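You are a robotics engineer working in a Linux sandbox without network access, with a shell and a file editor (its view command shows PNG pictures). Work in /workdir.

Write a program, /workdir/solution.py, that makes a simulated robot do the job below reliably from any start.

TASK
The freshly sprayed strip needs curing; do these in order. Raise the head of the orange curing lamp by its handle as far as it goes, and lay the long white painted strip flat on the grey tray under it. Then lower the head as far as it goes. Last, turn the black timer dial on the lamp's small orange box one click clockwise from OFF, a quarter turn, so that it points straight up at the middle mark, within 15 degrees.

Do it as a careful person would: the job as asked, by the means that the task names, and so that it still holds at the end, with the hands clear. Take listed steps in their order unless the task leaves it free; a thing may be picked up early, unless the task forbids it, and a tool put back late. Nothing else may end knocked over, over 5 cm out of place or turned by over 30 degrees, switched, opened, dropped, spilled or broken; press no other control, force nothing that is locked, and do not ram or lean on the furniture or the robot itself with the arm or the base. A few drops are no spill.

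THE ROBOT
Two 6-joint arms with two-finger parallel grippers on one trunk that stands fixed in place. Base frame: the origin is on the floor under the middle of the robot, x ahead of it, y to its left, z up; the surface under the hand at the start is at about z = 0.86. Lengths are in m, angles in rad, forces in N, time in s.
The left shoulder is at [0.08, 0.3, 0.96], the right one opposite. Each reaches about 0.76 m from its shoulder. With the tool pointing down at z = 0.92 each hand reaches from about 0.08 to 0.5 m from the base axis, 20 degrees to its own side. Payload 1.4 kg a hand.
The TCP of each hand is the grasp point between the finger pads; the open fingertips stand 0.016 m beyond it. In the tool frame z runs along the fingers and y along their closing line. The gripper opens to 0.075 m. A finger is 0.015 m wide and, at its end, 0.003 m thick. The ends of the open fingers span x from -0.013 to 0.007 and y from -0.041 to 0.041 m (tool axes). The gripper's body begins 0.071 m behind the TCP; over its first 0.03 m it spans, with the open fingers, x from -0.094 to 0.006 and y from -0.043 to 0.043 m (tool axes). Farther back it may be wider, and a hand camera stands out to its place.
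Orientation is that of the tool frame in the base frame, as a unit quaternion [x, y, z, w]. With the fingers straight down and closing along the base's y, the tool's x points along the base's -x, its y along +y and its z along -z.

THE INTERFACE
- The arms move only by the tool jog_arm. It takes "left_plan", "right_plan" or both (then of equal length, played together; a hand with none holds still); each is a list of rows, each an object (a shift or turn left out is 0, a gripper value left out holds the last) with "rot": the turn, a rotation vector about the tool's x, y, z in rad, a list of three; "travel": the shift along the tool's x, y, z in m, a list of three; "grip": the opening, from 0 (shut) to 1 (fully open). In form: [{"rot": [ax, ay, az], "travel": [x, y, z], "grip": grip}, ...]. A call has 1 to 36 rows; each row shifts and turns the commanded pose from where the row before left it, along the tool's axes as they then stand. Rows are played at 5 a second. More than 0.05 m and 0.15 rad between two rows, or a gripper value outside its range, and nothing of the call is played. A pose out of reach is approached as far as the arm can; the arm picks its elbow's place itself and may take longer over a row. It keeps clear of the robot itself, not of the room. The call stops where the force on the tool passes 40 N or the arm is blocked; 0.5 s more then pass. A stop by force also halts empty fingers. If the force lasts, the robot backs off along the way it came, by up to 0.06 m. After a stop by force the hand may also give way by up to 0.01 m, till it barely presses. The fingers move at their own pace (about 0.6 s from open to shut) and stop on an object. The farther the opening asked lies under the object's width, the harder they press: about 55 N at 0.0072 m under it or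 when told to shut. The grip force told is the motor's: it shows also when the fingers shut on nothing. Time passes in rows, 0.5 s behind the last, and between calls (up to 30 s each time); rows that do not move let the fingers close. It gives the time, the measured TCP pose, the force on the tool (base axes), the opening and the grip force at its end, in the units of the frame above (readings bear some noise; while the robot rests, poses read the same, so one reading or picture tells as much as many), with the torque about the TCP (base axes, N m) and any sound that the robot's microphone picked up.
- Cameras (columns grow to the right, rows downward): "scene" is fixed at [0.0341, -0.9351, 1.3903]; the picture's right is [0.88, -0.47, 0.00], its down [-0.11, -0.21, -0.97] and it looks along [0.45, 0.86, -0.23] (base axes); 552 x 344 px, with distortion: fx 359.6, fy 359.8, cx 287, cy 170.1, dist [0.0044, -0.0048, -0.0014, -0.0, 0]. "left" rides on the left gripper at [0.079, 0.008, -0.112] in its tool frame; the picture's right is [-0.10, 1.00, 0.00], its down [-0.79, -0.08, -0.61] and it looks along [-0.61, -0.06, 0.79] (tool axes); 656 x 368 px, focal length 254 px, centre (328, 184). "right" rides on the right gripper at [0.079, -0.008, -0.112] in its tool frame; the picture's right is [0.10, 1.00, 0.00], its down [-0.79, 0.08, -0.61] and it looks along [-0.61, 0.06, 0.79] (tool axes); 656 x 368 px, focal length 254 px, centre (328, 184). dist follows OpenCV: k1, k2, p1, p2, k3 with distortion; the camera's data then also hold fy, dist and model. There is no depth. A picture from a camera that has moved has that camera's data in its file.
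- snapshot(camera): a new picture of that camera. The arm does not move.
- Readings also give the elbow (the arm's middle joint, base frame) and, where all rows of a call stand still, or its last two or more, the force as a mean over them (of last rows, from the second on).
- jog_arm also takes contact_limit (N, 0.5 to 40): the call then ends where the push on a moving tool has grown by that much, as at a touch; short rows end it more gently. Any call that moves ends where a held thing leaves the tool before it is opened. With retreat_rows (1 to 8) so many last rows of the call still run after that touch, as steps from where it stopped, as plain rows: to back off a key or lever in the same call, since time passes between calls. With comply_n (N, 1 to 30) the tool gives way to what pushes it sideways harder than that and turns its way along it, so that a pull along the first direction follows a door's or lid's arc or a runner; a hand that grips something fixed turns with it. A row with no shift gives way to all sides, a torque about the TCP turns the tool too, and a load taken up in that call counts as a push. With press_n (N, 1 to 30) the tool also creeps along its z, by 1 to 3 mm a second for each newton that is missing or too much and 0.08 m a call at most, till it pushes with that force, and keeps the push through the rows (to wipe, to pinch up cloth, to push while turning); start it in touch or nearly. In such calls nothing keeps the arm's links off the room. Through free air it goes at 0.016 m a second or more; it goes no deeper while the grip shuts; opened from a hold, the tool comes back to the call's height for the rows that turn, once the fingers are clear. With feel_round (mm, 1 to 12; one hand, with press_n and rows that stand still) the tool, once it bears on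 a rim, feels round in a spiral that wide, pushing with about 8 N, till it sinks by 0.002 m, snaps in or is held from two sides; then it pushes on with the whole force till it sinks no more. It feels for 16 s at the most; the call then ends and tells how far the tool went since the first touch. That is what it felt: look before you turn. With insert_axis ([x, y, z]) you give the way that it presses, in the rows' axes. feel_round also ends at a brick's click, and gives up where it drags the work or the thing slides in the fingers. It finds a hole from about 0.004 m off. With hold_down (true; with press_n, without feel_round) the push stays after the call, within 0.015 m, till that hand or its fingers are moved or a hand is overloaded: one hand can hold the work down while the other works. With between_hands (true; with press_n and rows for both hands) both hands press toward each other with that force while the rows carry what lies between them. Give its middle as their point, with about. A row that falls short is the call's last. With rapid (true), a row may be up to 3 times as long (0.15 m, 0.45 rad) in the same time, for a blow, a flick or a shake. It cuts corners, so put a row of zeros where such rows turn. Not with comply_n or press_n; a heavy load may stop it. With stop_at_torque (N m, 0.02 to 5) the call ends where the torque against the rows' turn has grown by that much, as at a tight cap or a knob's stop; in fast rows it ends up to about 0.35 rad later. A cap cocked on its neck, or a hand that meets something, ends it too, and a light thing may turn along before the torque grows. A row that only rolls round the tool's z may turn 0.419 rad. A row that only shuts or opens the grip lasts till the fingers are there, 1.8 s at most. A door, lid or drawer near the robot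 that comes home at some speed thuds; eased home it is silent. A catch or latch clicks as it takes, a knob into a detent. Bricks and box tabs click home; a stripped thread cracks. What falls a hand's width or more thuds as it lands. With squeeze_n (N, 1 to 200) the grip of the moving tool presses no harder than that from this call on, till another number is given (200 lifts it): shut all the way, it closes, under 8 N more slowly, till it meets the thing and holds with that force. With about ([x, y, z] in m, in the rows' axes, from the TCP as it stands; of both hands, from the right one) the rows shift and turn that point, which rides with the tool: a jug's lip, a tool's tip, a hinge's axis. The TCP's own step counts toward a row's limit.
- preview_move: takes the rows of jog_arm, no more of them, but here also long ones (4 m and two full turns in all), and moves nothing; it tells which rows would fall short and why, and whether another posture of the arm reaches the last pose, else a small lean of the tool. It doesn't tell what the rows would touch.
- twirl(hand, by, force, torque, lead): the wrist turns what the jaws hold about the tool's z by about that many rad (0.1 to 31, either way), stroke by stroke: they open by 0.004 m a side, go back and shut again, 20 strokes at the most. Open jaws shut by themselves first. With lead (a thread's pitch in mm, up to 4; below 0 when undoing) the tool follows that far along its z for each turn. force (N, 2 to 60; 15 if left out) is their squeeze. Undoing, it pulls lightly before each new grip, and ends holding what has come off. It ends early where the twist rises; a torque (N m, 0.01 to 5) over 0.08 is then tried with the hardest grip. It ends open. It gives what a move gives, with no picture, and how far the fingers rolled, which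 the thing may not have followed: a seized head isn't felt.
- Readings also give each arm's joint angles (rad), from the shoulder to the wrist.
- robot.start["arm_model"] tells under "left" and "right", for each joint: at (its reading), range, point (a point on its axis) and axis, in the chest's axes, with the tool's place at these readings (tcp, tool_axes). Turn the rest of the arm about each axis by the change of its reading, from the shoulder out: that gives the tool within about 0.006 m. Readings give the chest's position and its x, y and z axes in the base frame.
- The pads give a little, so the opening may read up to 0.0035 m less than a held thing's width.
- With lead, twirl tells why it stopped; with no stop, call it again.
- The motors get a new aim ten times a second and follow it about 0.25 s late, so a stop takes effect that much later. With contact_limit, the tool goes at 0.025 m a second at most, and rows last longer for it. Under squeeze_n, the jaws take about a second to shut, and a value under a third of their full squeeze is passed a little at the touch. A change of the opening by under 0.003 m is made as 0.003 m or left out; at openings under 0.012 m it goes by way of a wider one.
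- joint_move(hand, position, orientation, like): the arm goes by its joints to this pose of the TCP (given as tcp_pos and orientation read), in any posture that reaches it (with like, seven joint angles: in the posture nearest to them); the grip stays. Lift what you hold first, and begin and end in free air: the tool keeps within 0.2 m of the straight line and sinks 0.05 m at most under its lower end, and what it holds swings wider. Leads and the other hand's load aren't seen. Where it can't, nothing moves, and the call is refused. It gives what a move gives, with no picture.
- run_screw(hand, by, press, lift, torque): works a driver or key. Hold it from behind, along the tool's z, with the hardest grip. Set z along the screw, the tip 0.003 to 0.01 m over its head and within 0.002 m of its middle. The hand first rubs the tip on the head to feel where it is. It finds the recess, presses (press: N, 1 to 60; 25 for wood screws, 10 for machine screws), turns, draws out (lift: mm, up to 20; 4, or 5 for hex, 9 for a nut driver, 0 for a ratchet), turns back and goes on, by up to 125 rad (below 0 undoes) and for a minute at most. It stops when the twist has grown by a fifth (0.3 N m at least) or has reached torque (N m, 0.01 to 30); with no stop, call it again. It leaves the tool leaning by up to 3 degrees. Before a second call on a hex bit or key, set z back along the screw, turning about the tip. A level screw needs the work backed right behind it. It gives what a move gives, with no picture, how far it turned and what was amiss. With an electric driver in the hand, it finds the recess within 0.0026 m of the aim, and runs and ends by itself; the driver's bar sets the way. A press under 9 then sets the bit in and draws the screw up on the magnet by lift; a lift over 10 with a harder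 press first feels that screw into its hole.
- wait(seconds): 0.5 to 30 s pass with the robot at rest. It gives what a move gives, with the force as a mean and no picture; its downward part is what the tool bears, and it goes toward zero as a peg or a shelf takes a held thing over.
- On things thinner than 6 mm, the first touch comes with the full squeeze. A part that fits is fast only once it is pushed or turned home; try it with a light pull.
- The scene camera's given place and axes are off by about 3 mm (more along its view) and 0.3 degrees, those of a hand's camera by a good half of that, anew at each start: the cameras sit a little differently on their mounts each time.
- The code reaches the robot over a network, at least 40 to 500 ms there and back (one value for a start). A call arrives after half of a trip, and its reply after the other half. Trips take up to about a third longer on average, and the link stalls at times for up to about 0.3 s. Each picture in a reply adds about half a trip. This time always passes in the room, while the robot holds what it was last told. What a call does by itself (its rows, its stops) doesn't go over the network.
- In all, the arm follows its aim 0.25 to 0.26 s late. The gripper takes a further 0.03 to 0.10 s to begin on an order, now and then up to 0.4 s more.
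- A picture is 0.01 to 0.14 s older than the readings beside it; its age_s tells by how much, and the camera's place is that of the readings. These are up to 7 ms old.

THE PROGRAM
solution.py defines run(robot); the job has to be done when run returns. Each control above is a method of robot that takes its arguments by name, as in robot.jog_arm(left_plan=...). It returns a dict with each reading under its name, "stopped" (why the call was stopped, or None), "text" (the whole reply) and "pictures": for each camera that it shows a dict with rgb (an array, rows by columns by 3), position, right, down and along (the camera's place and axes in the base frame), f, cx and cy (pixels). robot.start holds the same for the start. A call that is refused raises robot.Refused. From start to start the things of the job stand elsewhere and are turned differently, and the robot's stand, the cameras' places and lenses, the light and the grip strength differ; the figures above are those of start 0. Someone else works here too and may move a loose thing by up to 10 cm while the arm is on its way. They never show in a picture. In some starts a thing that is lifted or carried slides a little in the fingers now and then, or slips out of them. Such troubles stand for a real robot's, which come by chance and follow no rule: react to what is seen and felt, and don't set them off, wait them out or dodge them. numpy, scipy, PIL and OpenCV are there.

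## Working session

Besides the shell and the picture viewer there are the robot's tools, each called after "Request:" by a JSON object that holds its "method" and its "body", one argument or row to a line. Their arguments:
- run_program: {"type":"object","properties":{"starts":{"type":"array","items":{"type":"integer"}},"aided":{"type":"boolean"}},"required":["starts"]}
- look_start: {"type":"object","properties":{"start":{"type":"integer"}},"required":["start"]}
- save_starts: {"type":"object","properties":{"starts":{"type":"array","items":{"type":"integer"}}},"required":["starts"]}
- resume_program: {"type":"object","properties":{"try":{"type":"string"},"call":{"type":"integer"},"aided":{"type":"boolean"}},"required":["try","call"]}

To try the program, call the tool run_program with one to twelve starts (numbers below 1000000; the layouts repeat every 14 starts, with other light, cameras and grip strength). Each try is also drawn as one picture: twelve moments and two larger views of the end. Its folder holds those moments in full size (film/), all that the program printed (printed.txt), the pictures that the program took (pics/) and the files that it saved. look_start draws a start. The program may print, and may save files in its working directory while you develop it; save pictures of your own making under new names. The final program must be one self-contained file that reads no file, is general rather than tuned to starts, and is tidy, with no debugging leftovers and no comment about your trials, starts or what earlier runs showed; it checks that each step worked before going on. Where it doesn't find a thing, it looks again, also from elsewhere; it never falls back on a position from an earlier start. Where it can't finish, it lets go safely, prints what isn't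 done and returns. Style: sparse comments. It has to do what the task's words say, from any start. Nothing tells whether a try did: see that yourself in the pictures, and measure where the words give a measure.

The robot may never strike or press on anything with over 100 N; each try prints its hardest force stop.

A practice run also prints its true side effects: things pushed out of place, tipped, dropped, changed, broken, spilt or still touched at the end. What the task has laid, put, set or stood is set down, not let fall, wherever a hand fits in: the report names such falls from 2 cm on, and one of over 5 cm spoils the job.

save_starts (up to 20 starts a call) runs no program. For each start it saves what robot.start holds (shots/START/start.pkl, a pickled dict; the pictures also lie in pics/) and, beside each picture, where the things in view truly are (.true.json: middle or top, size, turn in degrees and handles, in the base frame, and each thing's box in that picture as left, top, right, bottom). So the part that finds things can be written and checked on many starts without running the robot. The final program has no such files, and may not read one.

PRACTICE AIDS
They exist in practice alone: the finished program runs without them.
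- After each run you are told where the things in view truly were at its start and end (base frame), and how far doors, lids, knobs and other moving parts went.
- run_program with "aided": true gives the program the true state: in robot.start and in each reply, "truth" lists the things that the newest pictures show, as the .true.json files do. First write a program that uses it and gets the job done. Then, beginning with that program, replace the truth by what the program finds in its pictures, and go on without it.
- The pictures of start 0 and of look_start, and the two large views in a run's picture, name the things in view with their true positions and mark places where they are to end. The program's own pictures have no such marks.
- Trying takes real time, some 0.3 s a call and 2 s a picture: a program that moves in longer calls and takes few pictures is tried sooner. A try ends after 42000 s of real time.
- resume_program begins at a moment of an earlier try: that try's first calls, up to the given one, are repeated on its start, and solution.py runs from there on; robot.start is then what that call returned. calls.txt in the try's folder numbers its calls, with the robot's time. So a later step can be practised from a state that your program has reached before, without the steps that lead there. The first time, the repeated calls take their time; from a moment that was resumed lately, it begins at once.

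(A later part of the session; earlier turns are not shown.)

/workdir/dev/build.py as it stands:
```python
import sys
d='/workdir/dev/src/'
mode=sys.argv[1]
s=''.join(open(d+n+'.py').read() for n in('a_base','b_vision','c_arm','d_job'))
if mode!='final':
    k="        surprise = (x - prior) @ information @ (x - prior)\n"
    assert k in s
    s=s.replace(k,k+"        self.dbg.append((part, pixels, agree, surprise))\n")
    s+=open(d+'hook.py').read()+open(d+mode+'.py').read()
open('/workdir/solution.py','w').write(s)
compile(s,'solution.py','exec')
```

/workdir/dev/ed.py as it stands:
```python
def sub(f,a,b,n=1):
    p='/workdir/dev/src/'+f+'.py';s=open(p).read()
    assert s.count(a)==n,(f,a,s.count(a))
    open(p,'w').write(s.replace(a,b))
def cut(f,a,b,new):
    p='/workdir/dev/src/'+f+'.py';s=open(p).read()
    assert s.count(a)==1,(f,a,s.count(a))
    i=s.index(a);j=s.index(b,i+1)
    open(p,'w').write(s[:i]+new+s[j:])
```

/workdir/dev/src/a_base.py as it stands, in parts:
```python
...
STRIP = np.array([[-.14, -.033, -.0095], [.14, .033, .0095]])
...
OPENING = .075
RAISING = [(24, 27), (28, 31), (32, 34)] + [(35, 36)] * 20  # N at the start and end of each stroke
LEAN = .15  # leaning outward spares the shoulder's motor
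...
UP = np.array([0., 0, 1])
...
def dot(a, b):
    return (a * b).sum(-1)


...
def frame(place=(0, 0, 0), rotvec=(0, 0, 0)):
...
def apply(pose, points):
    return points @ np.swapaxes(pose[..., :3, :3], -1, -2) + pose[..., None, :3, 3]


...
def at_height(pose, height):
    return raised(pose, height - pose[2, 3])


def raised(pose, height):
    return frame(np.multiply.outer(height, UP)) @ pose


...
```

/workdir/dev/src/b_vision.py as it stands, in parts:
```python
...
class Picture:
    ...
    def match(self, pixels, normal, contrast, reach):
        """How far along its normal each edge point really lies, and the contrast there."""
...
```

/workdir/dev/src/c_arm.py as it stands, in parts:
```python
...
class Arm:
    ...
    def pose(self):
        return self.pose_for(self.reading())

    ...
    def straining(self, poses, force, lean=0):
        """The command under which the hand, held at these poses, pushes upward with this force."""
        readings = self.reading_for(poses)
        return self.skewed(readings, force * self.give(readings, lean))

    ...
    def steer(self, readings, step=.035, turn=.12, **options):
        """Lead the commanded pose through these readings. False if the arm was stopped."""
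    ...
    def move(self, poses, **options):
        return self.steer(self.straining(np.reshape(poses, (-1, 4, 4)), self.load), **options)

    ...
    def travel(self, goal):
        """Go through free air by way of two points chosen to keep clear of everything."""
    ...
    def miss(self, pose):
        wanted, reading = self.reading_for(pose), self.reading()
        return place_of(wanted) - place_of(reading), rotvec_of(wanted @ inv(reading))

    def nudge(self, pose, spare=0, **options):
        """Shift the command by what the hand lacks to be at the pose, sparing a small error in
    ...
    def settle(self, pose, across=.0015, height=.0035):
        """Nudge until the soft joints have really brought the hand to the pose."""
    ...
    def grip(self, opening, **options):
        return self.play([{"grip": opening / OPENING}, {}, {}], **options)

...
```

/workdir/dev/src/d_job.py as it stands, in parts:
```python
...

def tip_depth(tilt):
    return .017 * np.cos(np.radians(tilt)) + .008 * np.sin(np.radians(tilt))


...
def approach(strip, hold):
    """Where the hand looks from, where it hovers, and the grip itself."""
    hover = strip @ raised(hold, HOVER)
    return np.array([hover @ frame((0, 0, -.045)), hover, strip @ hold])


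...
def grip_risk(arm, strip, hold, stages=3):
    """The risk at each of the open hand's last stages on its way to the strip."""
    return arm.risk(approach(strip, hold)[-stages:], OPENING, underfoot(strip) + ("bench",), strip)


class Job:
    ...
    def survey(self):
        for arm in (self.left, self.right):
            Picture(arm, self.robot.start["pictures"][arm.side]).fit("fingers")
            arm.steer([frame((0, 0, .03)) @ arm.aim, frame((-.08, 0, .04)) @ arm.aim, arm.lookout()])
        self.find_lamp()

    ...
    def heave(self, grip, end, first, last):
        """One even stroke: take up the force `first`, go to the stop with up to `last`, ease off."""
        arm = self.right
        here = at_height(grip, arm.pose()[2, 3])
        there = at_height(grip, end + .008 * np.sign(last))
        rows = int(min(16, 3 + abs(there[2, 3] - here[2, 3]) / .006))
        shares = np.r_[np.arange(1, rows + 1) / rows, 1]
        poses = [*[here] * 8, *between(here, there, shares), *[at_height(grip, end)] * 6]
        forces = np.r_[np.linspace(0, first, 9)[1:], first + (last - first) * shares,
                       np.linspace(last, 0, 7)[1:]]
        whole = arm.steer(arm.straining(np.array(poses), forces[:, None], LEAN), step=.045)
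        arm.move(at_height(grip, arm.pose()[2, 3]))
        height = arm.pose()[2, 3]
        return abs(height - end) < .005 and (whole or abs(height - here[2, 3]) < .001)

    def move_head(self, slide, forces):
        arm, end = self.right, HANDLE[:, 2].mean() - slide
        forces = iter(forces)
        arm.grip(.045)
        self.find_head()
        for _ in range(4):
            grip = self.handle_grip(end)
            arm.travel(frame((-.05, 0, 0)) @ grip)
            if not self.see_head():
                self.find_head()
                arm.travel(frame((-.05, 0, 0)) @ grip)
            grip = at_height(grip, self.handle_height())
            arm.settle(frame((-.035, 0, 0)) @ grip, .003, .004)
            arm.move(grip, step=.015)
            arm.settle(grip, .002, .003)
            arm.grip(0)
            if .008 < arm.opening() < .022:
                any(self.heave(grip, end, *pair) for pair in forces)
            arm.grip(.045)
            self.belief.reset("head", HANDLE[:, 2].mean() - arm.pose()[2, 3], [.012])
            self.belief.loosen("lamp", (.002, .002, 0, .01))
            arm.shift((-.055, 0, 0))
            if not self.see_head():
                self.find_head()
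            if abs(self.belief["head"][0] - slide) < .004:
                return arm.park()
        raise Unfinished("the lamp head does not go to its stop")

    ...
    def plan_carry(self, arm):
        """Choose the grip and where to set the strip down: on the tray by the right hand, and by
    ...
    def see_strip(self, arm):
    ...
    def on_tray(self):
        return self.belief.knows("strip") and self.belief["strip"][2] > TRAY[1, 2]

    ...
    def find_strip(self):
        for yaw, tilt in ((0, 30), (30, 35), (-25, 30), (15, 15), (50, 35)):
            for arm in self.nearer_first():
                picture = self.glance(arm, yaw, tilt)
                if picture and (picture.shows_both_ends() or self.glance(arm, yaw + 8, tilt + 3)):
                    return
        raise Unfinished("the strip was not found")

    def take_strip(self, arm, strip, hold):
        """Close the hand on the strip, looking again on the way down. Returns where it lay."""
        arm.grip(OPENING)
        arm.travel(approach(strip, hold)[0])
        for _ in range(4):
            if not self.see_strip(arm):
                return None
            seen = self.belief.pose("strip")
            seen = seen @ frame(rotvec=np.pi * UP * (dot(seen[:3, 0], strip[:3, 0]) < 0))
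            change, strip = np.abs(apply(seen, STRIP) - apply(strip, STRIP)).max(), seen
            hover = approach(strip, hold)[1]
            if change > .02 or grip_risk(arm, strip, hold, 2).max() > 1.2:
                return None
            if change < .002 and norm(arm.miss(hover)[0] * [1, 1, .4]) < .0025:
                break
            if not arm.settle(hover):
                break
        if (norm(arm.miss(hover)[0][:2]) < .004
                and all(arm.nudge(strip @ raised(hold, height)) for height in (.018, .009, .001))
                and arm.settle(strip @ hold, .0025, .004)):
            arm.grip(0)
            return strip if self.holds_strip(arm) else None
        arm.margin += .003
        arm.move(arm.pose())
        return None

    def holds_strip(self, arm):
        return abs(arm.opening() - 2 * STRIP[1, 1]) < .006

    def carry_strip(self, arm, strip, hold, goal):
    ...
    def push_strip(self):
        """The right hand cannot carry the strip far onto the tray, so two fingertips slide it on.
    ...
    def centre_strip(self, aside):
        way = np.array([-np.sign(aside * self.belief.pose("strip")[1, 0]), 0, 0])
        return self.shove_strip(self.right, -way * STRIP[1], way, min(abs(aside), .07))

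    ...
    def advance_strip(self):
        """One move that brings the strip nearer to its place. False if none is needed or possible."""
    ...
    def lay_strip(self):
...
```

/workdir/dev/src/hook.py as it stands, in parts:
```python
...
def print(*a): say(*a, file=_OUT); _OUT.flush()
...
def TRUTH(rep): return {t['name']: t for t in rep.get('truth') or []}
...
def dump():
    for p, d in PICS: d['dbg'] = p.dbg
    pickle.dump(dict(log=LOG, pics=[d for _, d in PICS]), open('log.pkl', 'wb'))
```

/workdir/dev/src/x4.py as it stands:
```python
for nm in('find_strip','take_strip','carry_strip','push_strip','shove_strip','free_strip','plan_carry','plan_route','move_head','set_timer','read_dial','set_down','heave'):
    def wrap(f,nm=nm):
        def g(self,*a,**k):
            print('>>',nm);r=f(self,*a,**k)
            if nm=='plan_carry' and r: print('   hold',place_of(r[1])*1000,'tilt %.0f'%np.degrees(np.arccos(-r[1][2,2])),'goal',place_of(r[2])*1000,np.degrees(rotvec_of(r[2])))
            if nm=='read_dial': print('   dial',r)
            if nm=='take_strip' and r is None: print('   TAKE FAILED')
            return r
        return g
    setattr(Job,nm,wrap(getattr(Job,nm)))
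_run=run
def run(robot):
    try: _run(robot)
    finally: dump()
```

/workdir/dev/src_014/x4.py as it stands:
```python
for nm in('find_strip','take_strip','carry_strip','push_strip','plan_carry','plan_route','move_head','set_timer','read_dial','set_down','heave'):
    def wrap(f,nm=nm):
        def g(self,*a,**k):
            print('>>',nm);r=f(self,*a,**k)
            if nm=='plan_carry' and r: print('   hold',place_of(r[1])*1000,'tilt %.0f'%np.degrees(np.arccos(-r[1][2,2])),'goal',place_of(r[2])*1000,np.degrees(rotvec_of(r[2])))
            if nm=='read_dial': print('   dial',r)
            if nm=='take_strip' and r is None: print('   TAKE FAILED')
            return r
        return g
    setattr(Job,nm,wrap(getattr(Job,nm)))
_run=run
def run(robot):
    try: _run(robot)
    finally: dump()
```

```bash
cd /workdir/dev; python3 summ.py 018; grep -h "TRUE\|NO PLAN" ../runs/018*/dev.txt; cat ../runs/018*/printed.txt | tail
```

```text
start1 MOVE h [6: -104 460 10 2°] carry(-6,27) [9: -199 109 10 -88°] carry(-5,29) [12: -156 15 18 -90°] carry(-5,29) [15: -163 35 19 82°] carry(-5,29) [18: -147 13 21 77°] carry(-5,30) [21: -171 5 18 82°] carry(-5,30) [24: -141 26 21 -90°] [25: -141 26 21 -90°] carry(-5,30) [28: -50 3 24 -91°] PUSH [30: 0 4 24 -90°]
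start2 MOVE h <stopped in row 22 (right hand): > h <stopped in row 13 (right hand): > [6: -88 426 9 -10°] carry(-12,33) [9: -204 122 9 -89°] carry(-32,39) !11:strip q0.50 s2 !12:strip q0.50 s2 TAKEFAIL [13: -190 36 9 -89°] carry(-32,40) [16: -158 6 19 82°] carry(-32,39) [19: -148 33 21 78°] carry(-32,39) [22: -168 39 18 82°] carry(-32,39) [25: -142 38 20 -90°] [26: -142 39 20 -90°] carry(-32,39) [29: -104 13 24 77°] PUSH [31: 0 10 24 -90°]
start6 MOVE h <stopped in row 23 (right hand): > h <stopped in row 12 (right hand): > [6: -21 454 9 17°] carry(-19,34) [9: -202 101 10 -89°] carry(-12,34) [12: -156 8 18 -90°] carry(-12,35) [15: -160 8 20 81°] carry(-12,35) [18: -148 38 23 76°] carry(-12,35) [22: -174 10 16 80°] carry(-12,35) [26: -144 28 20 90°] !27:strip q0.60 s0 [27: -144 28 20 -90°] carry(-12,34) [30: -92 6 24 86°] PUSH [32: -2 6 24 -90°]
   TRUE [-156.   14.   18.] 90.0 15 EST [-155.7   14.6   18. ] [-90.4  15.4  -0.1]
   TRUE [-163.   35.   19.] 82.0 10 EST [-163.    35.1   19.1] [ 81.8 -10.6  -1.2]
   TRUE [-147.   13.   21.] 78.0 11 EST [-146.9   12.9   21.3] [ 77.3 -11.2  -2.1]
   TRUE [-171.    5.   18.] 83.0 10 EST [-170.8    4.7   17.7] [82.5 -9.9 -1.1]
   TRUE [-141.   26.   21.] 90.0 21 EST [-140.9   25.6   20.6] [-90.1  21.7  -0. ]
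   TRUE [ 0.  4. 24.] 90.0 0 EST [ 0.2  3.6 24. ] [-89.8  -0.    0. ]
   TRUE [-191.   36.    9.] -89.0 0 EST [-189.7   36.5    9.3] [-89.1  -0.   -0. ]
   TRUE [-159.    6.   19.] -98.0 11 EST [-158.5    6.    18.9] [ 81.7 -10.3  -1.3]
   TRUE [-148.   32.   21.] -102.0 11 EST [-147.6   32.6   20.9] [ 78.  -10.4  -2.4]
   TRUE [-168.   39.   18.] -98.0 10 EST [-167.6   39.2   17.9] [81.7 -9.1 -1.4]
   TRUE [-143.   38.   20.] -90.0 20 EST [-142.    38.5   19.6] [-89.8  19.7   0.1]
   TRUE [ 0. 10. 24.] -90.0 0 EST [ 0.5 10.  23.9] [-89.9  -0.1  -0. ]
   TRUE [-156.    7.   18.] 90.0 15 EST [-156.1    7.5   18.3] [-90.5  15.2  -0.3]
   TRUE [-159.    8.   19.] 81.0 10 EST [-159.7    8.1   19.8] [ 80.6 -10.4  -1.4]
   TRUE [-146.   39.   22.] 76.0 11 EST [-147.5   38.5   22.8] [ 75.7 -10.5  -2.4]
   TRUE [-176.   13.   18.] 81.0 9 EST [-175.1   10.8   16.2] [80.7 -8.2 -1.4]
   TRUE [-144.   28.   20.] 90.0 20 EST [-143.7   28.1   19.7] [ 90.2 -19.9  -0.1]
   TRUE [-3.  6. 24.] 90.0 0 EST [-2.3  6.4 24. ] [-89.8   0.    0. ]
```

```bash
cd /workdir/dev; python3 - <<'E'
from ed import *
cut('d_job','''        forces = np.r_[np.linspace(0, first, 9)''','    def move_head','''        light = 4 * np.sign(last)
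        forces = np.r_[np.linspace(light, first, 9)[1:], first + (last - first) * shares,
                       np.linspace(last, light, 7)[1:]]
        whole = arm.steer(arm.straining(np.array(poses), forces[:, None], LEAN), step=.045)
        arm.steer([arm.straining(at_height(grip, arm.pose()[2, 3]), light, LEAN)])
        height = arm.pose()[2, 3]
        return abs(height - end) < .005 and (whole or abs(height - here[2, 3]) < .001)

''')
cut('d_job','    def take_strip','    def holds_strip','''    def follow_strip(self, arm, strip):
        """The strip's pose from a new look, the same way round as `strip`; None if it has moved."""
        if self.see_strip(arm):
            seen = self.belief.pose("strip")
            seen = seen @ frame(rotvec=np.pi * UP * (dot(seen[:3, 0], strip[:3, 0]) < 0))
            if apart(seen, strip) < .02:
                return seen
        return None

    def take_strip(self, arm, strip, hold):
        """Close the hand on the strip, looking again on the way down. Returns where it lies."""
        arm.grip(OPENING)
        arm.travel(approach(strip, hold)[0])
        for _ in range(4):
            before, strip = strip, self.follow_strip(arm, strip)
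            if strip is None or grip_risk(arm, strip, hold, 2).max() > 1.2:
                return None
            hover = approach(strip, hold)[1]
            if apart(strip, before) < .002 and norm(arm.miss(hover)[0] * [1, 1, .4]) < .0025:
                break
            if not arm.settle(hover):
                break
        if (norm(arm.miss(hover)[0][:2]) < .004
                and all(arm.nudge(strip @ raised(hold, height)) for height in (.018, .009, .001))
                and arm.settle(strip @ hold, .0025, .004)):
            arm.grip(0)
            return self.follow_strip(arm, strip) if self.holds_strip(arm) else None
        arm.margin += .003
        arm.move(arm.pose())
        return None

''')
sub('d_job','''def tip_depth(tilt):''','''def apart(strip, other):
    return np.abs(apply(strip, STRIP) - apply(other, STRIP)).max()


def tip_depth(tilt):''')
E
{ head -n -4 src/x4.py; cat <<'E'
def truth(job):
    t=TRUTH(job.robot.snapshot(camera='scene'));s=t.get('sprayed toe strip');o=t.get('curing tray')
    if s and o: print('   TRUE',(np.array(s['centre'])-[*o['top'][:2],.86])*1000,s['yaw'],s['tilt'],'EST',job.belief['strip'][:3]*1000,np.degrees(job.belief['strip'][3:]))
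def run(robot):
    job=Job(robot)
    try:
        job.survey();job.move_head(0,RAISING);job.find_strip()
        while job.belief['strip'][1]>.3: job.advance_strip();job.find_strip()
        X=job.belief['lamp'][0]
        while not job.on_tray():
            plan=job.plan_carry(job.right)
            job.carry_strip(job.right,plan[0],plan[1],frame((0,-.07 if X>.61 else .04,0))@plan[2]);job.find_strip();truth(job)
        job.push_strip();job.find_strip();truth(job)
        job.lay_strip();truth(job)
        job.centre_strip(-.03);job.find_strip();truth(job)
        job.lay_strip();truth(job)
    except Unfinished as e: print('Stopped',e);truth(job)
    finally: dump()
E
} > src/x7.py; python3 build.py x7; python3 -c "
from PIL import Image
im=Image.open('/workdir/runs/016_start3/film.png');im.crop((0,600,1280,1000)).save('/workdir/m.png')"
```

```text
(no output)
```

View /workdir/m.png

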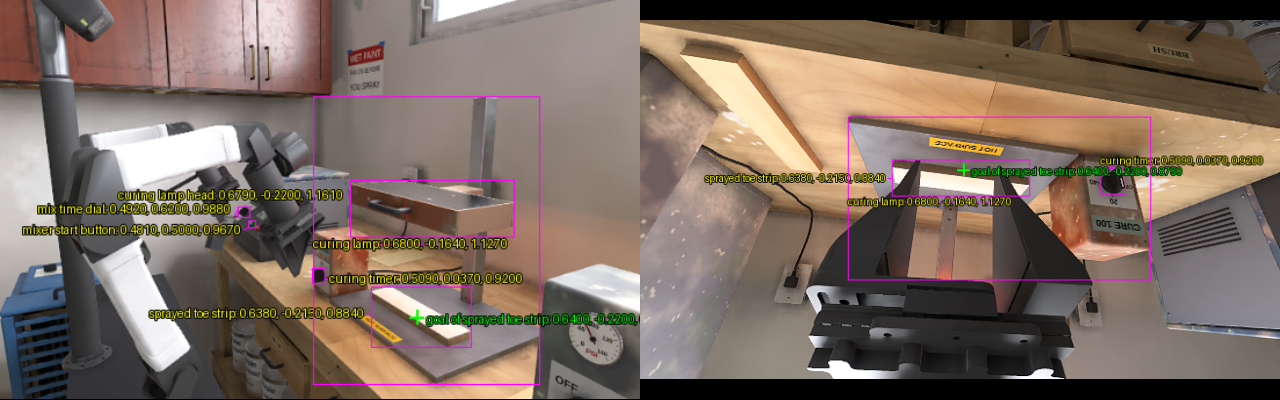

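Request:
{"method": "run_program", "body": {
  "starts": [5,9,10],
  "aided": true
}}

```text
start 5: the program ran to its end; ended at 244 s after 136 calls; force stops 2, the hardest at 40 N; side effects: none; picture: runs/019_start5/film.png
truly, at the start (base frame, m): curing lamp head middle [0.729, -0.17, 1.206], slid to 0.055 (shut 0.0, open 0.1); sprayed toe strip middle [0.552, 0.29, 0.869], turned 15.0 degrees; curing tray top [0.69, -0.17, 0.875], turned -90.0 degrees; curing timer middle [0.559, 0.087, 0.92], turned to -0.0 degrees (shut 0.0, open 180.0); mixer start button middle [0.531, 0.55, 0.967], slid to -0.0 (shut 0.0, open 0.004); bare filler strip middle [0.61, -0.51, 0.869], turned -180.0 degrees; standoff drawer middle [0.623, -0.45, 0.674], slid to 0.0 (shut 0.0, open 0.32); brush drawer middle [0.623, 0.15, 0.674], slid to 0.0 (shut 0.0, open 0.32); curing lamp middle [0.73, -0.114, 1.127], turned -90.0 degrees; paint mixer middle [0.69, 0.57, 0.995], turned -90.0 degrees; mix time dial middle [0.542, 0.67, 0.988], turned to 60.0 degrees (shut 0.0, open 120.0)
truly, at the end (base frame, m): curing lamp head middle [0.729, -0.17, 1.261], slid to 0.0006 (shut 0.0, open 0.1); sprayed toe strip middle [0.691, -0.145, 0.884], turned -91.0 degrees; curing tray top [0.69, -0.17, 0.875], turned -90.0 degrees; curing timer middle [0.559, 0.087, 0.92], turned to 0.0 degrees (shut 0.0, open 180.0); mixer stop button middle [0.531, 0.48, 0.967], slid to -0.0 (shut 0.0, open 0.004); mixer start button middle [0.531, 0.55, 0.967], slid to -0.0 (shut 0.0, open 0.004)
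truly, parts that move: curing lamp head slides from 0 (shut) to 100 (open) mm: 55 at the start, 0 to 55.5 on the way, 0.6 at the end; curing timer turns from 0 (shut) to 180 (open) degrees: -0 at the start, -0 to -0 on the way, 0 at the end; mixer start button slides from 0 (shut) to 4 (open) mm: -0 at the start, -0 to -0 on the way, -0 at the end; standoff drawer slides from 0 (shut) to 320 (open) mm: 0 at the start, 0 to 0 on the way, 0 at the end; brush drawer slides from 0 (shut) to 320 (open) mm: 0 at the start, 0 to 0 on the way, 0 at the end; mix time dial turns from 0 (shut) to 120 (open) degrees: 60 at the start, 60 to 60 on the way, 60 at the end; mixer stop button slides from 0 (shut) to 4 (open) mm: -0 at the start, -0 to -0 on the way, -0 at the end; paint mixer lid turns from 0 (shut) to 100 (open) degrees: -0 at the start, -0 to -0 on the way, -0 at the end

start 9: the program ran to its end; ended at 221 s after 111 calls; force stops 0; side effects: none; picture: runs/019_start9/film.png
truly, at the start (base frame, m): curing lamp head middle [0.629, -0.17, 1.206], slid to 0.055 (shut 0.0, open 0.1); sprayed toe strip middle [0.5, 0.274, 0.869], turned 35.0 degrees; curing tray top [0.59, -0.17, 0.875], turned -90.0 degrees; curing timer middle [0.459, 0.087, 0.92], turned to -0.0 degrees (shut 0.0, open 180.0); bare filler strip middle [0.51, -0.51, 0.869], turned -180.0 degrees; standoff drawer middle [0.523, -0.45, 0.674], slid to 0.0 (shut 0.0, open 0.32); brush drawer middle [0.523, 0.15, 0.674], slid to 0.0 (shut 0.0, open 0.32); curing lamp middle [0.63, -0.114, 1.127], turned -90.0 degrees; paint mixer middle [0.59, 0.57, 0.995], turned -90.0 degrees; paint mixer lid middle [0.628, 0.57, 1.14], turned to -0.0 degrees (shut 0.0, open 100.0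)
truly, at the end (base frame, m): curing lamp head middle [0.629, -0.17, 1.259], slid to 0.0017 (shut 0.0, open 0.1); sprayed toe strip middle [0.587, -0.108, 0.884], turned -90.0 degrees; curing tray top [0.59, -0.17, 0.875], turned -90.0 degrees; curing timer middle [0.459, 0.087, 0.92], turned to 0.0 degrees (shut 0.0, open 180.0); bare filler strip middle [0.51, -0.51, 0.869], turned -180.0 degrees; curing lamp middle [0.63, -0.114, 1.127], turned -90.0 degrees
truly, parts that move: curing lamp head slides from 0 (shut) to 100 (open) mm: 55 at the start, 1.5 to 55.8 on the way, 1.7 at the end; curing timer turns from 0 (shut) to 180 (open) degrees: -0 at the start, -0 to -0 on the way, 0 at the end; standoff drawer slides from 0 (shut) to 320 (open) mm: 0 at the start, 0 to 0 on the way, 0 at the end; brush drawer slides from 0 (shut) to 320 (open) mm: 0 at the start, 0 to 0 on the way, 0 at the end; paint mixer lid turns from 0 (shut) to 100 (open) degrees: -0 at the start, -0 to -0 on the way, -0 at the end; mixer stop button slides from 0 (shut) to 4 (open) mm: -0 at the start, -0 to -0 on the way, -0 at the end; mixer start button slides from 0 (shut) to 4 (open) mm: -0 at the start, -0 to -0 on the way, -0 at the end

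start 10: the program ran to its end; ended at 367 s after 212 calls; force stops 2, the hardest at 40 N; side effects: none; picture: runs/019_start10/film.png
truly, at the start (base frame, m): curing lamp head middle [0.679, -0.22, 1.206], slid to 0.055 (shut 0.0, open 0.1); sprayed toe strip middle [0.531, 0.24, 0.869], turned 147.0 degrees; curing tray top [0.64, -0.22, 0.875], turned -90.0 degrees; curing timer middle [0.509, 0.037, 0.92], turned to -0.0 degrees (shut 0.0, open 180.0); bare filler strip middle [0.56, -0.56, 0.869], turned -180.0 degrees; curing lamp middle [0.68, -0.164, 1.127], turned -90.0 degrees; paint mixer middle [0.64, 0.52, 0.995], turned -90.0 degrees; standoff drawer middle [0.573, -0.5, 0.674], slid to 0.0 (shut 0.0, open 0.32); brush drawer middle [0.573, 0.1, 0.674], slid to 0.0 (shut 0.0, open 0.32); spray button middle [0.435, -0.713, 0.93], slid to -0.0 (shut 0.0, open 0.004); paint mixer lid middle [0.678, 0.52, 1.14], turned to -0.0 degrees (shut 0.0, open 100.0); booth fan switch middle [0.429, -0.713, 1.025], turned to 0.0 degrees (shut 0.0, open 90.0)
truly, at the end (base frame, m): curing lamp head middle [0.679, -0.22, 1.259], slid to 0.002 (shut 0.0, open 0.1); sprayed toe strip middle [0.642, -0.196, 0.884], turned 88.0 degrees; curing tray top [0.64, -0.22, 0.875], turned -90.0 degrees; curing timer middle [0.509, 0.037, 0.92], turned to 0.0 degrees (shut 0.0, open 180.0); curing lamp middle [0.68, -0.164, 1.127], turned -90.0 degrees
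truly, parts that move: curing lamp head slides from 0 (shut) to 100 (open) mm: 55 at the start, 0.4 to 56 on the way, 2 at the end; curing timer turns from 0 (shut) to 180 (open) degrees: -0 at the start, -0 to -0 on the way, 0 at the end; standoff drawer slides from 0 (shut) to 320 (open) mm: 0 at the start, 0 to 0 on the way, 0 at the end; brush drawer slides from 0 (shut) to 320 (open) mm: 0 at the start, 0 to 0 on the way, 0 at the end; spray button slides from 0 (shut) to 4 (open) mm: -0 at the start, -0 to -0 on the way, -0 at the end; paint mixer lid turns from 0 (shut) to 100 (open) degrees: -0 at the start, -0 to -0 on the way, -0 at the end; booth fan switch turns from 0 (shut) to 90 (open) degrees: 0 at the start, 0 to 0 on the way, 0 at the end; mixer stop button slides from 0 (shut) to 4 (open) mm: -0 at the start, -0 to -0 on the way, -0 at the end
```

```bash
cd /workdir/dev; python3 summ.py 019; grep -h "TRUE\|NO PLAN" ../runs/019*/dev.txt; cat ../runs/019*/printed.txt | tail
```

```text
start10 MOVE h <stopped in row 22 (right hand): > h <stopped in row 13 (right hand): > [6: -109 461 10 -33°] carry(-10,31) [10: -202 124 9 -89°] carry(-10,35) <stopped in row 2 (right hand): t> [14: -202 123 9 -89°] carry(-11,35) [18: -103 -58 24 83°] PUSH [20: -3 -59 24 -90°] [21: -3 -59 24 -90°] SHOVE [23: -3 -54 24 -90°] SHOVE [25: -3 -55 24 -90°] SHOVE [27: -3 -54 24 -90°] SHOVE [29: -3 -54 24 -90°] SHOVE [31: 0 -2 24 -91°] SHOVE [33: 2 24 24 88°] [34: 2 24 24 88°]
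start5 MOVE h <stopped in row 13 (right hand): > h <stopped in row 21 (right hand): > h <stopped in row 10 (right hand): > [6: -137 460 10 15°] carry(-18,35) [10: -211 128 9 -89°] carry(-43,40) [14: -106 -53 24 74°] PUSH [16: -1 -59 24 -90°] [17: -1 -59 24 -90°] SHOVE [19: -0 -4 24 -90°] SHOVE [21: 3 26 24 -91°] [22: 2 25 24 -91°]
start9 MOVE h h [6: -89 444 10 35°] carry(-4,25) [11: -197 93 10 -89°] carry(-7,31) [15: -47 45 24 -90°] PUSH [17: -3 45 24 -90°] [18: -3 45 24 -90°] SHOVE SHOVE SHOVE [20: -3 62 24 -90°] [21: -3 62 24 -90°] SHOVE SHOVE
   TRUE [-203.  123.    9.] 91.0 0 EST [-202.3  122.8    9.4] [-89.1   0.1  -0. ]
   TRUE [-104.  -58.   24.] 83.0 0 EST [-103.3  -58.5   24.2] [82.8 -0.   0. ]
   TRUE [ -4. -59.  24.] 90.0 0 EST [ -3.4 -59.   23.8] [-89.9  -0.1   0. ]
   TRUE [ 0. -1. 24.] 89.0 0 EST [ 0.5 -1.5 23.9] [-91.4  -0.1  -0. ]
   TRUE [ 2. 24. 24.] 88.0 0 EST [ 2.  23.9 23.9] [88.3  0.   0. ]
   TRUE [ 2. 24. 24.] 88.0 0 EST [ 2.1 24.  23.9] [88.4  0.   0. ]
   TRUE [-107.  -52.   24.] -106.0 0 EST [-105.5  -52.7   24. ] [73.8  0.  -0. ]
   TRUE [ -2. -59.  24.] -90.0 0 EST [ -0.9 -58.9  23.8] [-89.5  -0.1  -0. ]
   TRUE [-1. -4. 24.] -90.0 0 EST [-0.5 -4.4 23.9] [-90.4  -0.1  -0. ]
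   TRUE [ 1. 25. 24.] -91.0 0 EST [ 2.6 25.7 23.7] [-91.1  -0.1  -0.1]
   TRUE [ 1. 25. 24.] -91.0 0 EST [ 2.  25.2 23.8] [-91.1  -0.1  -0. ]
   TRUE [-47.  45.  24.] -91.0 0 EST [-46.7  44.8  24.1] [-90.4  -0.    0. ]
   TRUE [-4. 45. 24.] -90.0 0 EST [-3.3 45.2 23.9] [-89.8  -0.   -0. ]
   TRUE [-4. 45. 24.] -90.0 0 EST [-3.4 45.3 23.9] [-89.9  -0.   -0. ]
   TRUE [-3. 62. 24.] -90.0 0 EST [-2.9 62.  23.9] [-90.3  -0.   -0. ]
   TRUE [-3. 62. 24.] -90.0 0 EST [-3.  61.9 24. ] [-90.3  -0.   -0. ]
```

```bash
cd /workdir/dev; f=../runs/019_start10/dev.txt; n=$(grep -n "pic 21 strip" $f | cut -d: -f1); sed -n "$n,+42p" $f | cut -c1-160 | grep -v "pic.*lamp"; for s in 10 9; do echo; grep -A7 ">> heave" ../runs/019_start$s/dev.txt | cut -c1-150; done
```

```text
    pic 21 strip OK q1.00 n82 s0 [ -3.4 -59.   23.8] [-89.9  -0.1   0. ]
>> shove_strip
  r t208.0 n3 at [-353.4  -28.1  228.4] lag [ 0.2 -0.6 -0.4] [0.1 0.3 0. ] F [0.1 0.5 0.5] w0.0  
  r t211.2 n13 at [ -11.1 -216.1  100.3] lag [0.5 0.4 5.8] [-0.4 -0.5 -0.1] F [-4.8  1.8 -1.5] w0.0  
    pic 22 strip OK q1.00 n54 s2 [ -3.4 -58.9  24. ] [-89.4   0.2  -0. ]
  r t213.5 n3 at [  -8.1 -216.3   55.6] lag [ 2.3  0.1 10.9] [-0.3 -0.8 -0. ] F [-1.1  0.2  1.4] w0.0  
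  r t214.5 n2 at [ -11.  -215.7   32.4] lag [1.5 1.  8.7] [-0.4 -0.7 -0.1] F [0.7 0.6 2. ] w0.0  
  r t215.9 n4 at [ -10.4 -205.4   27.1] lag [ 1.5 -5.2  1.4] [-0.5 -0.2 -0.3] F [ 3.8 -2.4  1.2] w0.0  
  r t217.5 n5 at [  -9.7 -200.7   27.9] lag [  2.3 -24.1  -5.3] [-2.6 -0.3 -2.1] F [ 7. -5. -1.] w0.0  
  r t218.7 n3 at [  -8.1 -220.4   40.6] lag [1.6 0.2 7.4] [-0.3 -1.  -0.3] F [-0.4  0.6  0.5] w0.0  
  r t219.9 n3 at [  -8.7 -220.    64.5] lag [ -0.7   0.5 -10.9] [ 0.2  1.  -0. ] F [ 3.6 -1.1 -2.4] w0.0  
  r t224.2 n15 at [-350.3  -28.9  224.5] lag [ 1.2 -0.7 -1.3] [0.1 0.5 0. ] F [1.6 0.7 0.6] w0.0  
  r t225.8 n3 at [-350.6  -28.6  225. ] lag [ 0.9 -0.5 -0.8] [0.1 0.3 0.1] F [ 0.9 -0.3 -0.1] w74.9  
>> find_strip
  r t227.2 n4 at [-352.3  -28.4  229.7] lag [ 0.5 -0.5  1.5] [0.2 0.5 0.3] F [ 1.8 -0.9  2.7] w74.9  
    pic 23 strip OK q1.00 n82 s0 [ -3.1 -54.4  23.9] [-90.   -0.1   0. ]
>> shove_strip
  r t233.0 n3 at [-353.6  -28.2  229.4] lag [-0.1 -0.4  0.8] [0.1 0.2 0.3] F [ 0.8 -0.6  1.3] w0.0  
  r t236.2 n13 at [ -10.5 -211.9   99.8] lag [0.9 0.1 5.2] [-0.4 -0.5 -0.4] F [-5.7  2.8 -1.8] w0.0  
    pic 24 strip OK q1.00 n54 s1 [ -2.6 -54.   24. ] [-89.6   0.1  -0. ]
  r t238.6 n3 at [  -7.6 -212.3   50. ] lag [ 2.3 -0.6  5.2] [-0.3 -0.2 -0.2] F [-6.4  2.2  0.2] w0.0  
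  r t239.6 n2 at [  -8.6 -211.6   38.1] lag [ 3.7 -0.5  8.5] [-0.3 -0.7 -0.2] F [0.4 0.6 1.7] w0.0  
  r t240.6 n2 at [ -11.5 -210.6   30.4] lag [2.  0.7 4.3] [ 0.1 -0.3 -0.2] F [-8.6  2.2 -0.1] w0.0  
  r t241.6 n2 at [ -11.2 -211.6   31.8] lag [0.7 0.9 1.4] [ 0.2  0.1 -0.2] F [-4.   1.  -0.5] w0.0  
  r t243.0 n4 at [ -10.3 -202.    27.1] lag [ 0.4 -5.6 -6.1] [-0.1  0.3 -0.3] F [ 7.3 -3.3 -0.4] w0.0  
  r t244.4 n4 at [ -10.8 -199.1   29.2] lag [ -0.4 -25.5 -11.7] [-2.8  0.5 -2.6] F [ 7.8 -5.5 -1.5] w0.0  
  r t245.6 n3 at [ -10.1 -218.6   40.3] lag [0.7 0.4 6. ] [-0.2 -0.6 -0.3] F [-7.   3.3 -0.7] w0.0  
  r t246.8 n3 at [ -11.4 -217.1   63.6] lag [ -1.4   1.5 -11.5] [0.2 1.1 0.1] F [-1.4 -0.2 -2.2] w0.0  
  r t251.2 n16 at [-349.9  -29.2  221.9] lag [ 1.6 -0.8 -3.7] [0.1 0.7 0.5] F [-0.4 -0.5 -2. ] w0.0  
  r t252.8 n3 at [-350.3  -29.7  222.5] lag [ 1.2 -1.3 -3.1] [0.1 0.6 0.3] F [ 0.3 -0.8 -1.7] w74.9  
>> find_strip
  r t254.2 n4 at [-353.   -29.4  229.8] lag [-0.1 -1.3  1.7] [0.1 0.4 0.1] F [ 1.1 -0.8  2.2] w74.9  
    pic 25 strip OK q1.00 n82 s0 [ -3.2 -54.6  23.9] [-90.   -0.1   0. ]
>> shove_strip
  r t259.6 n3 at [-353.3  -29.3  229.2] lag [ 0.1 -1.2  0.8] [0.  0.4 0.3] F [ 0.2 -1.  -0.1] w0.0  
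  r t262.8 n13 at [ -11.8 -211.1   99.8] lag [-0.3  1.   5.2] [-0.4 -0.3 -0.6] F [-7.5  3.  -2.2] w0.0  
    pic 26 strip OK q1.00 n55 s1 [ -2.9 -54.   24. ] [-89.6   0.1  -0. ]
  r t265.1 n3 at [  -9.1 -211.7   52.3] lag [ 1.  -0.1  7.5] [-0.4 -0.4 -0.4] F [-0.2 -0.1  0.5] w0.0  

>> heave
  r t29.4 n29 at [-114.5   29.1  393.9] lag [  3.5   1.8 -19.2] [-2.4  4.9 -2.3] F [ 0.6  0.6 -1.1] w14.0 stopped in row 22 (right hand): the force on
  r t30.4 n2 at [-114.4   29.5  394.1] lag [  3.7   2.3 -17.9] [-2.4  3.9 -1.6] F [ 0.8  1.  -2.7] w14.0  
>> heave
  r t33.5 n20 at [-114.    28.6  393.2] lag [  4.    1.3 -20. ] [-2.6  4.6 -1.7] F [ 0.3  1.4 -1.9] w14.0 stopped in row 13 (right hand): the force on
  r t34.5 n2 at [-114.6   29.4  393.5] lag [  3.4   2.1 -17.8] [-2.5  4.3 -1.7] F [6.4 3.1 0.1] w14.0  
  r t36.0 n3 at [-115.3   28.9  402. ] lag [ 2.9  1.7 -9.4] [-0.8  1.1 -0.4] F [ 1.9  2.2 -0.5] w45.1  
  r t37.1 n3 at [-171.4   28.1  414.9] lag [2.  0.9 4.1] [ 0.4 -1.4  0.8] F [3.4 1.3 1.8] w45.1  
    pic 5 lamp OK q0.83 n94 s7 [ 640.5 -221.5  860.5] [0.1]
    pic 5 head OK q1.00 n30 s1 [0.4] []
  r t44.1 n19 at [-351.8  -24.3  226.8] lag [-0.9 -0.   0.6] [-0.5  0.1  0.2] F [1.2 0.9 2.7] w45.1  

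>> heave
  r t31.0 n29 at [-114.4   28.9  384.9] lag [  1.6   1.7 -25.9] [-2.1  4.6 -3.2] F [ 3.6  2.4 -2.5] w14.0  
  r t32.0 n2 at [-114.2   28.8  384.5] lag [  1.6   1.4 -16.4] [-2.2  3.7 -2.7] F [4.2 3.9 2.4] w14.0  
>> heave
  r t37.1 n22 at [-114.3   28.8  396.3] lag [  1.7   1.4 -14.6] [-2.5  3.4 -2. ] F [4.1 2.2 0.5] w14.0  
  r t38.1 n2 at [-114.3   29.   396.3] lag [  1.7   1.7 -15.8] [-2.5  3.4 -2. ] F [ 2.7  0.5 -1.3] w14.0  
  r t39.6 n3 at [-114.    29.6  402.1] lag [  2.1   2.3 -10. ] [-1.1  1.4 -0.7] F [ 1.   0.6 -0.8] w44.8  
  r t40.8 n3 at [-169.    31.   412.7] lag [ 2.3  2.9 -1.6] [ 1.8 -1.4  0.5] F [3.1 1.8 1.9] w44.8  
    pic 5 lamp OK q0.89 n96 s3 [ 588.  -167.7  860.6] [0.8]
    pic 5 head OK q1.00 n27 s1 [0.5] []
  r t46.8 n20 at [-300.7  -80.7  215.9] lag [1.  0.8 1.5] [-0.1 -0.6  0.6] F [1.7 1.5 2.1] w44.8  
```

```bash
cd /workdir/dev; python3 - <<'E'
import re,glob,numpy as np
for f in sorted(glob.glob('/workdir/runs/01[4689]_start*/dev.txt')):
    ph=None;rows=[]
    for l in open(f):
        if l.startswith('>>'):
            if ph in('push_strip',) and len(rows)>4: print(f.split('/')[3],ph[:5],' '.join('%.0f:%.0f(%+.0f)'%r for r in rows[2:-2]))
            ph=l.split()[1];rows=[]
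        m=re.match(r'  ([lr]) t\S+ n(\d+) at \[(.*?)\] lag \[(.*?)\]',l)
        if m:
            p=np.array(m[3].split(),float);v=np.array(m[4].split(),float);rows.append((p[0],p[2]-(19.5+17*np.cos(.68)+8*np.sin(.68)),v[2]))
E
```

```text
014_start0 push_ -158:14(+4) -158:1(+4) -142:-4(+0) -124:-2(-2) -107:-2(-4) -85:1(-4) -66:0(-3) -48:1(-2)
014_start1 push_ -116:15(+5) -116:-2(+3) -102:-1(+3) -87:-3(-0) -68:-1(-2) -49:2(-0)
014_start10 push_ -175:15(+5) -175:-0(+5) -158:-3(+2) -144:-3(-1) -122:-0(-2) -105:-0(-2) -85:1(-1) -68:1(+0) -49:1(+1)
014_start11 push_ -149:13(+3) -144:-0(+3) -128:-2(+0) -113:-4(-4) -87:-1(-5) -69:1(-4) -50:-0(-5)
014_start2 push_ -194:15(+5) -194:-0(+5) -177:-3(+2) -162:-3(-1) -141:0(-1) -120:1(+0) -105:-1(-0) -85:2(+2) -68:0(+2) -49:-0(+2)
014_start4 push_ -169:11(+1) -166:2(+3) -151:-4(-1) -131:-1(-2) -111:-2(-4) -90:1(-4) -64:7(+3) -45:10(+12)
014_start5 push_ -201:16(+6) -200:-1(+4) -181:-2(+2) -166:-2(+0) -145:-0(+0) -126:-1(-1) -104:3(+2) -88:0(+2) -70:-0(+2) -50:1(+3)
014_start6 push_ -166:14(+4) -167:-1(+4) -148:-1(+3) -132:-4(-2) -108:1(-1) -88:0(-0) -71:1(+0) -50:1(+1)
014_start7 push_ -208:60(+0)
014_start7 push_ -148:16(+6) -149:-1(+5) -130:-3(+3) -114:-3(-0) -89:0(+0) -70:0(+1) -49:1(+2)
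014_start8 push_ -182:18(+8) -185:-1(+7) -167:-2(+4) -149:-2(+2) -128:-0(+2) -107:1(+3) -89:0(+3) -69:1(+4) -50:2(+6)
016_start12 push_ -186:16(+6) -190:-1(+5) -172:-4(+2) -154:-3(-2) -131:-1(-2) -108:1(-1) -89:0(-1) -71:1(+0) -50:-0(-0) -69:-4(-9)
016_start13 push_ -177:15(+5) -177:-0(+5) -161:-4(+1) -144:-3(-2) -123:-1(-3) -106:0(-2) -85:2(-0) -61:10(+9) -44:10(+19) -63:9(-6)
016_start13 push_ -86:17(+7) -84:1(+8) -69:-4(+4) -56:-5(-0) -77:-4(-5)
016_start3 push_ -159:15(+5) -163:-0(+5) -146:-2(+3) -130:-4(-2) -108:-1(-2) -87:-0(-2) -65:1(-1) -50:1(+0) -68:2(-5)
016_start4 push_ -167:15(+5) -169:-1(+4) -150:-2(+2) -133:-2(-1) -110:-1(-2) -91:0(-2) -69:0(-1) -48:2(+1) -68:2(-5)
016_start7 push_ -201:15(+5) -201:-1(+4) -183:-3(+2) -167:-2(+0) -146:-1(-0) -126:-0(-0) -106:0(-0) -86:2(+2) -70:-0(+1) -44:9(+10) -66:1(-12)
016_start8 push_ -192:16(+6) -193:-2(+5) -177:-2(+3) -158:-2(+1) -142:-1(-0) -120:1(+1) -103:1(+2) -85:1(+3) -69:-0(+2) -48:1(+3) -68:-3(-10)
018_start1 push_ -114:18(+8) -117:-0(+8) -101:-4(+4) -88:-4(-0) -69:1(+0) -48:1(+1) -64:6(+0)
018_start2 push_ -191:14(+4) -191:0(+4) -174:-2(+2) -160:-3(-1) -139:-1(-2) -121:0(-2) -103:1(-0) -84:1(+1) -68:-0(+0) -49:1(+2) -72:-3(-9)
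018_start6 push_ -162:14(+4) -163:-1(+3) -146:-2(+1) -129:-3(-2) -108:-1(-3) -88:1(-2) -68:0(-1) -50:-0(-2) -69:-4(-8)
019_start10 push_ -179:14(+4) -179:1(+5) -166:-5(+0) -146:-2(-1) -125:-1(-2) -106:0(-2) -86:1(-1) -66:0(-0) -52:1(+1) -73:-0(-6)
019_start5 push_ -198:16(+6) -198:-1(+6) -177:-2(+3) -164:-3(+0) -144:-0(+0) -122:-0(-0) -106:1(+1) -86:0(+1) -68:1(+2) -49:1(+3) -72:-2(-8)
019_start9 push_ -112:16(+6) -113:-1(+5) -99:-3(+2) -86:-2(-1) -68:-1(-2) -50:-0(-2) -70:-3(-8)
```

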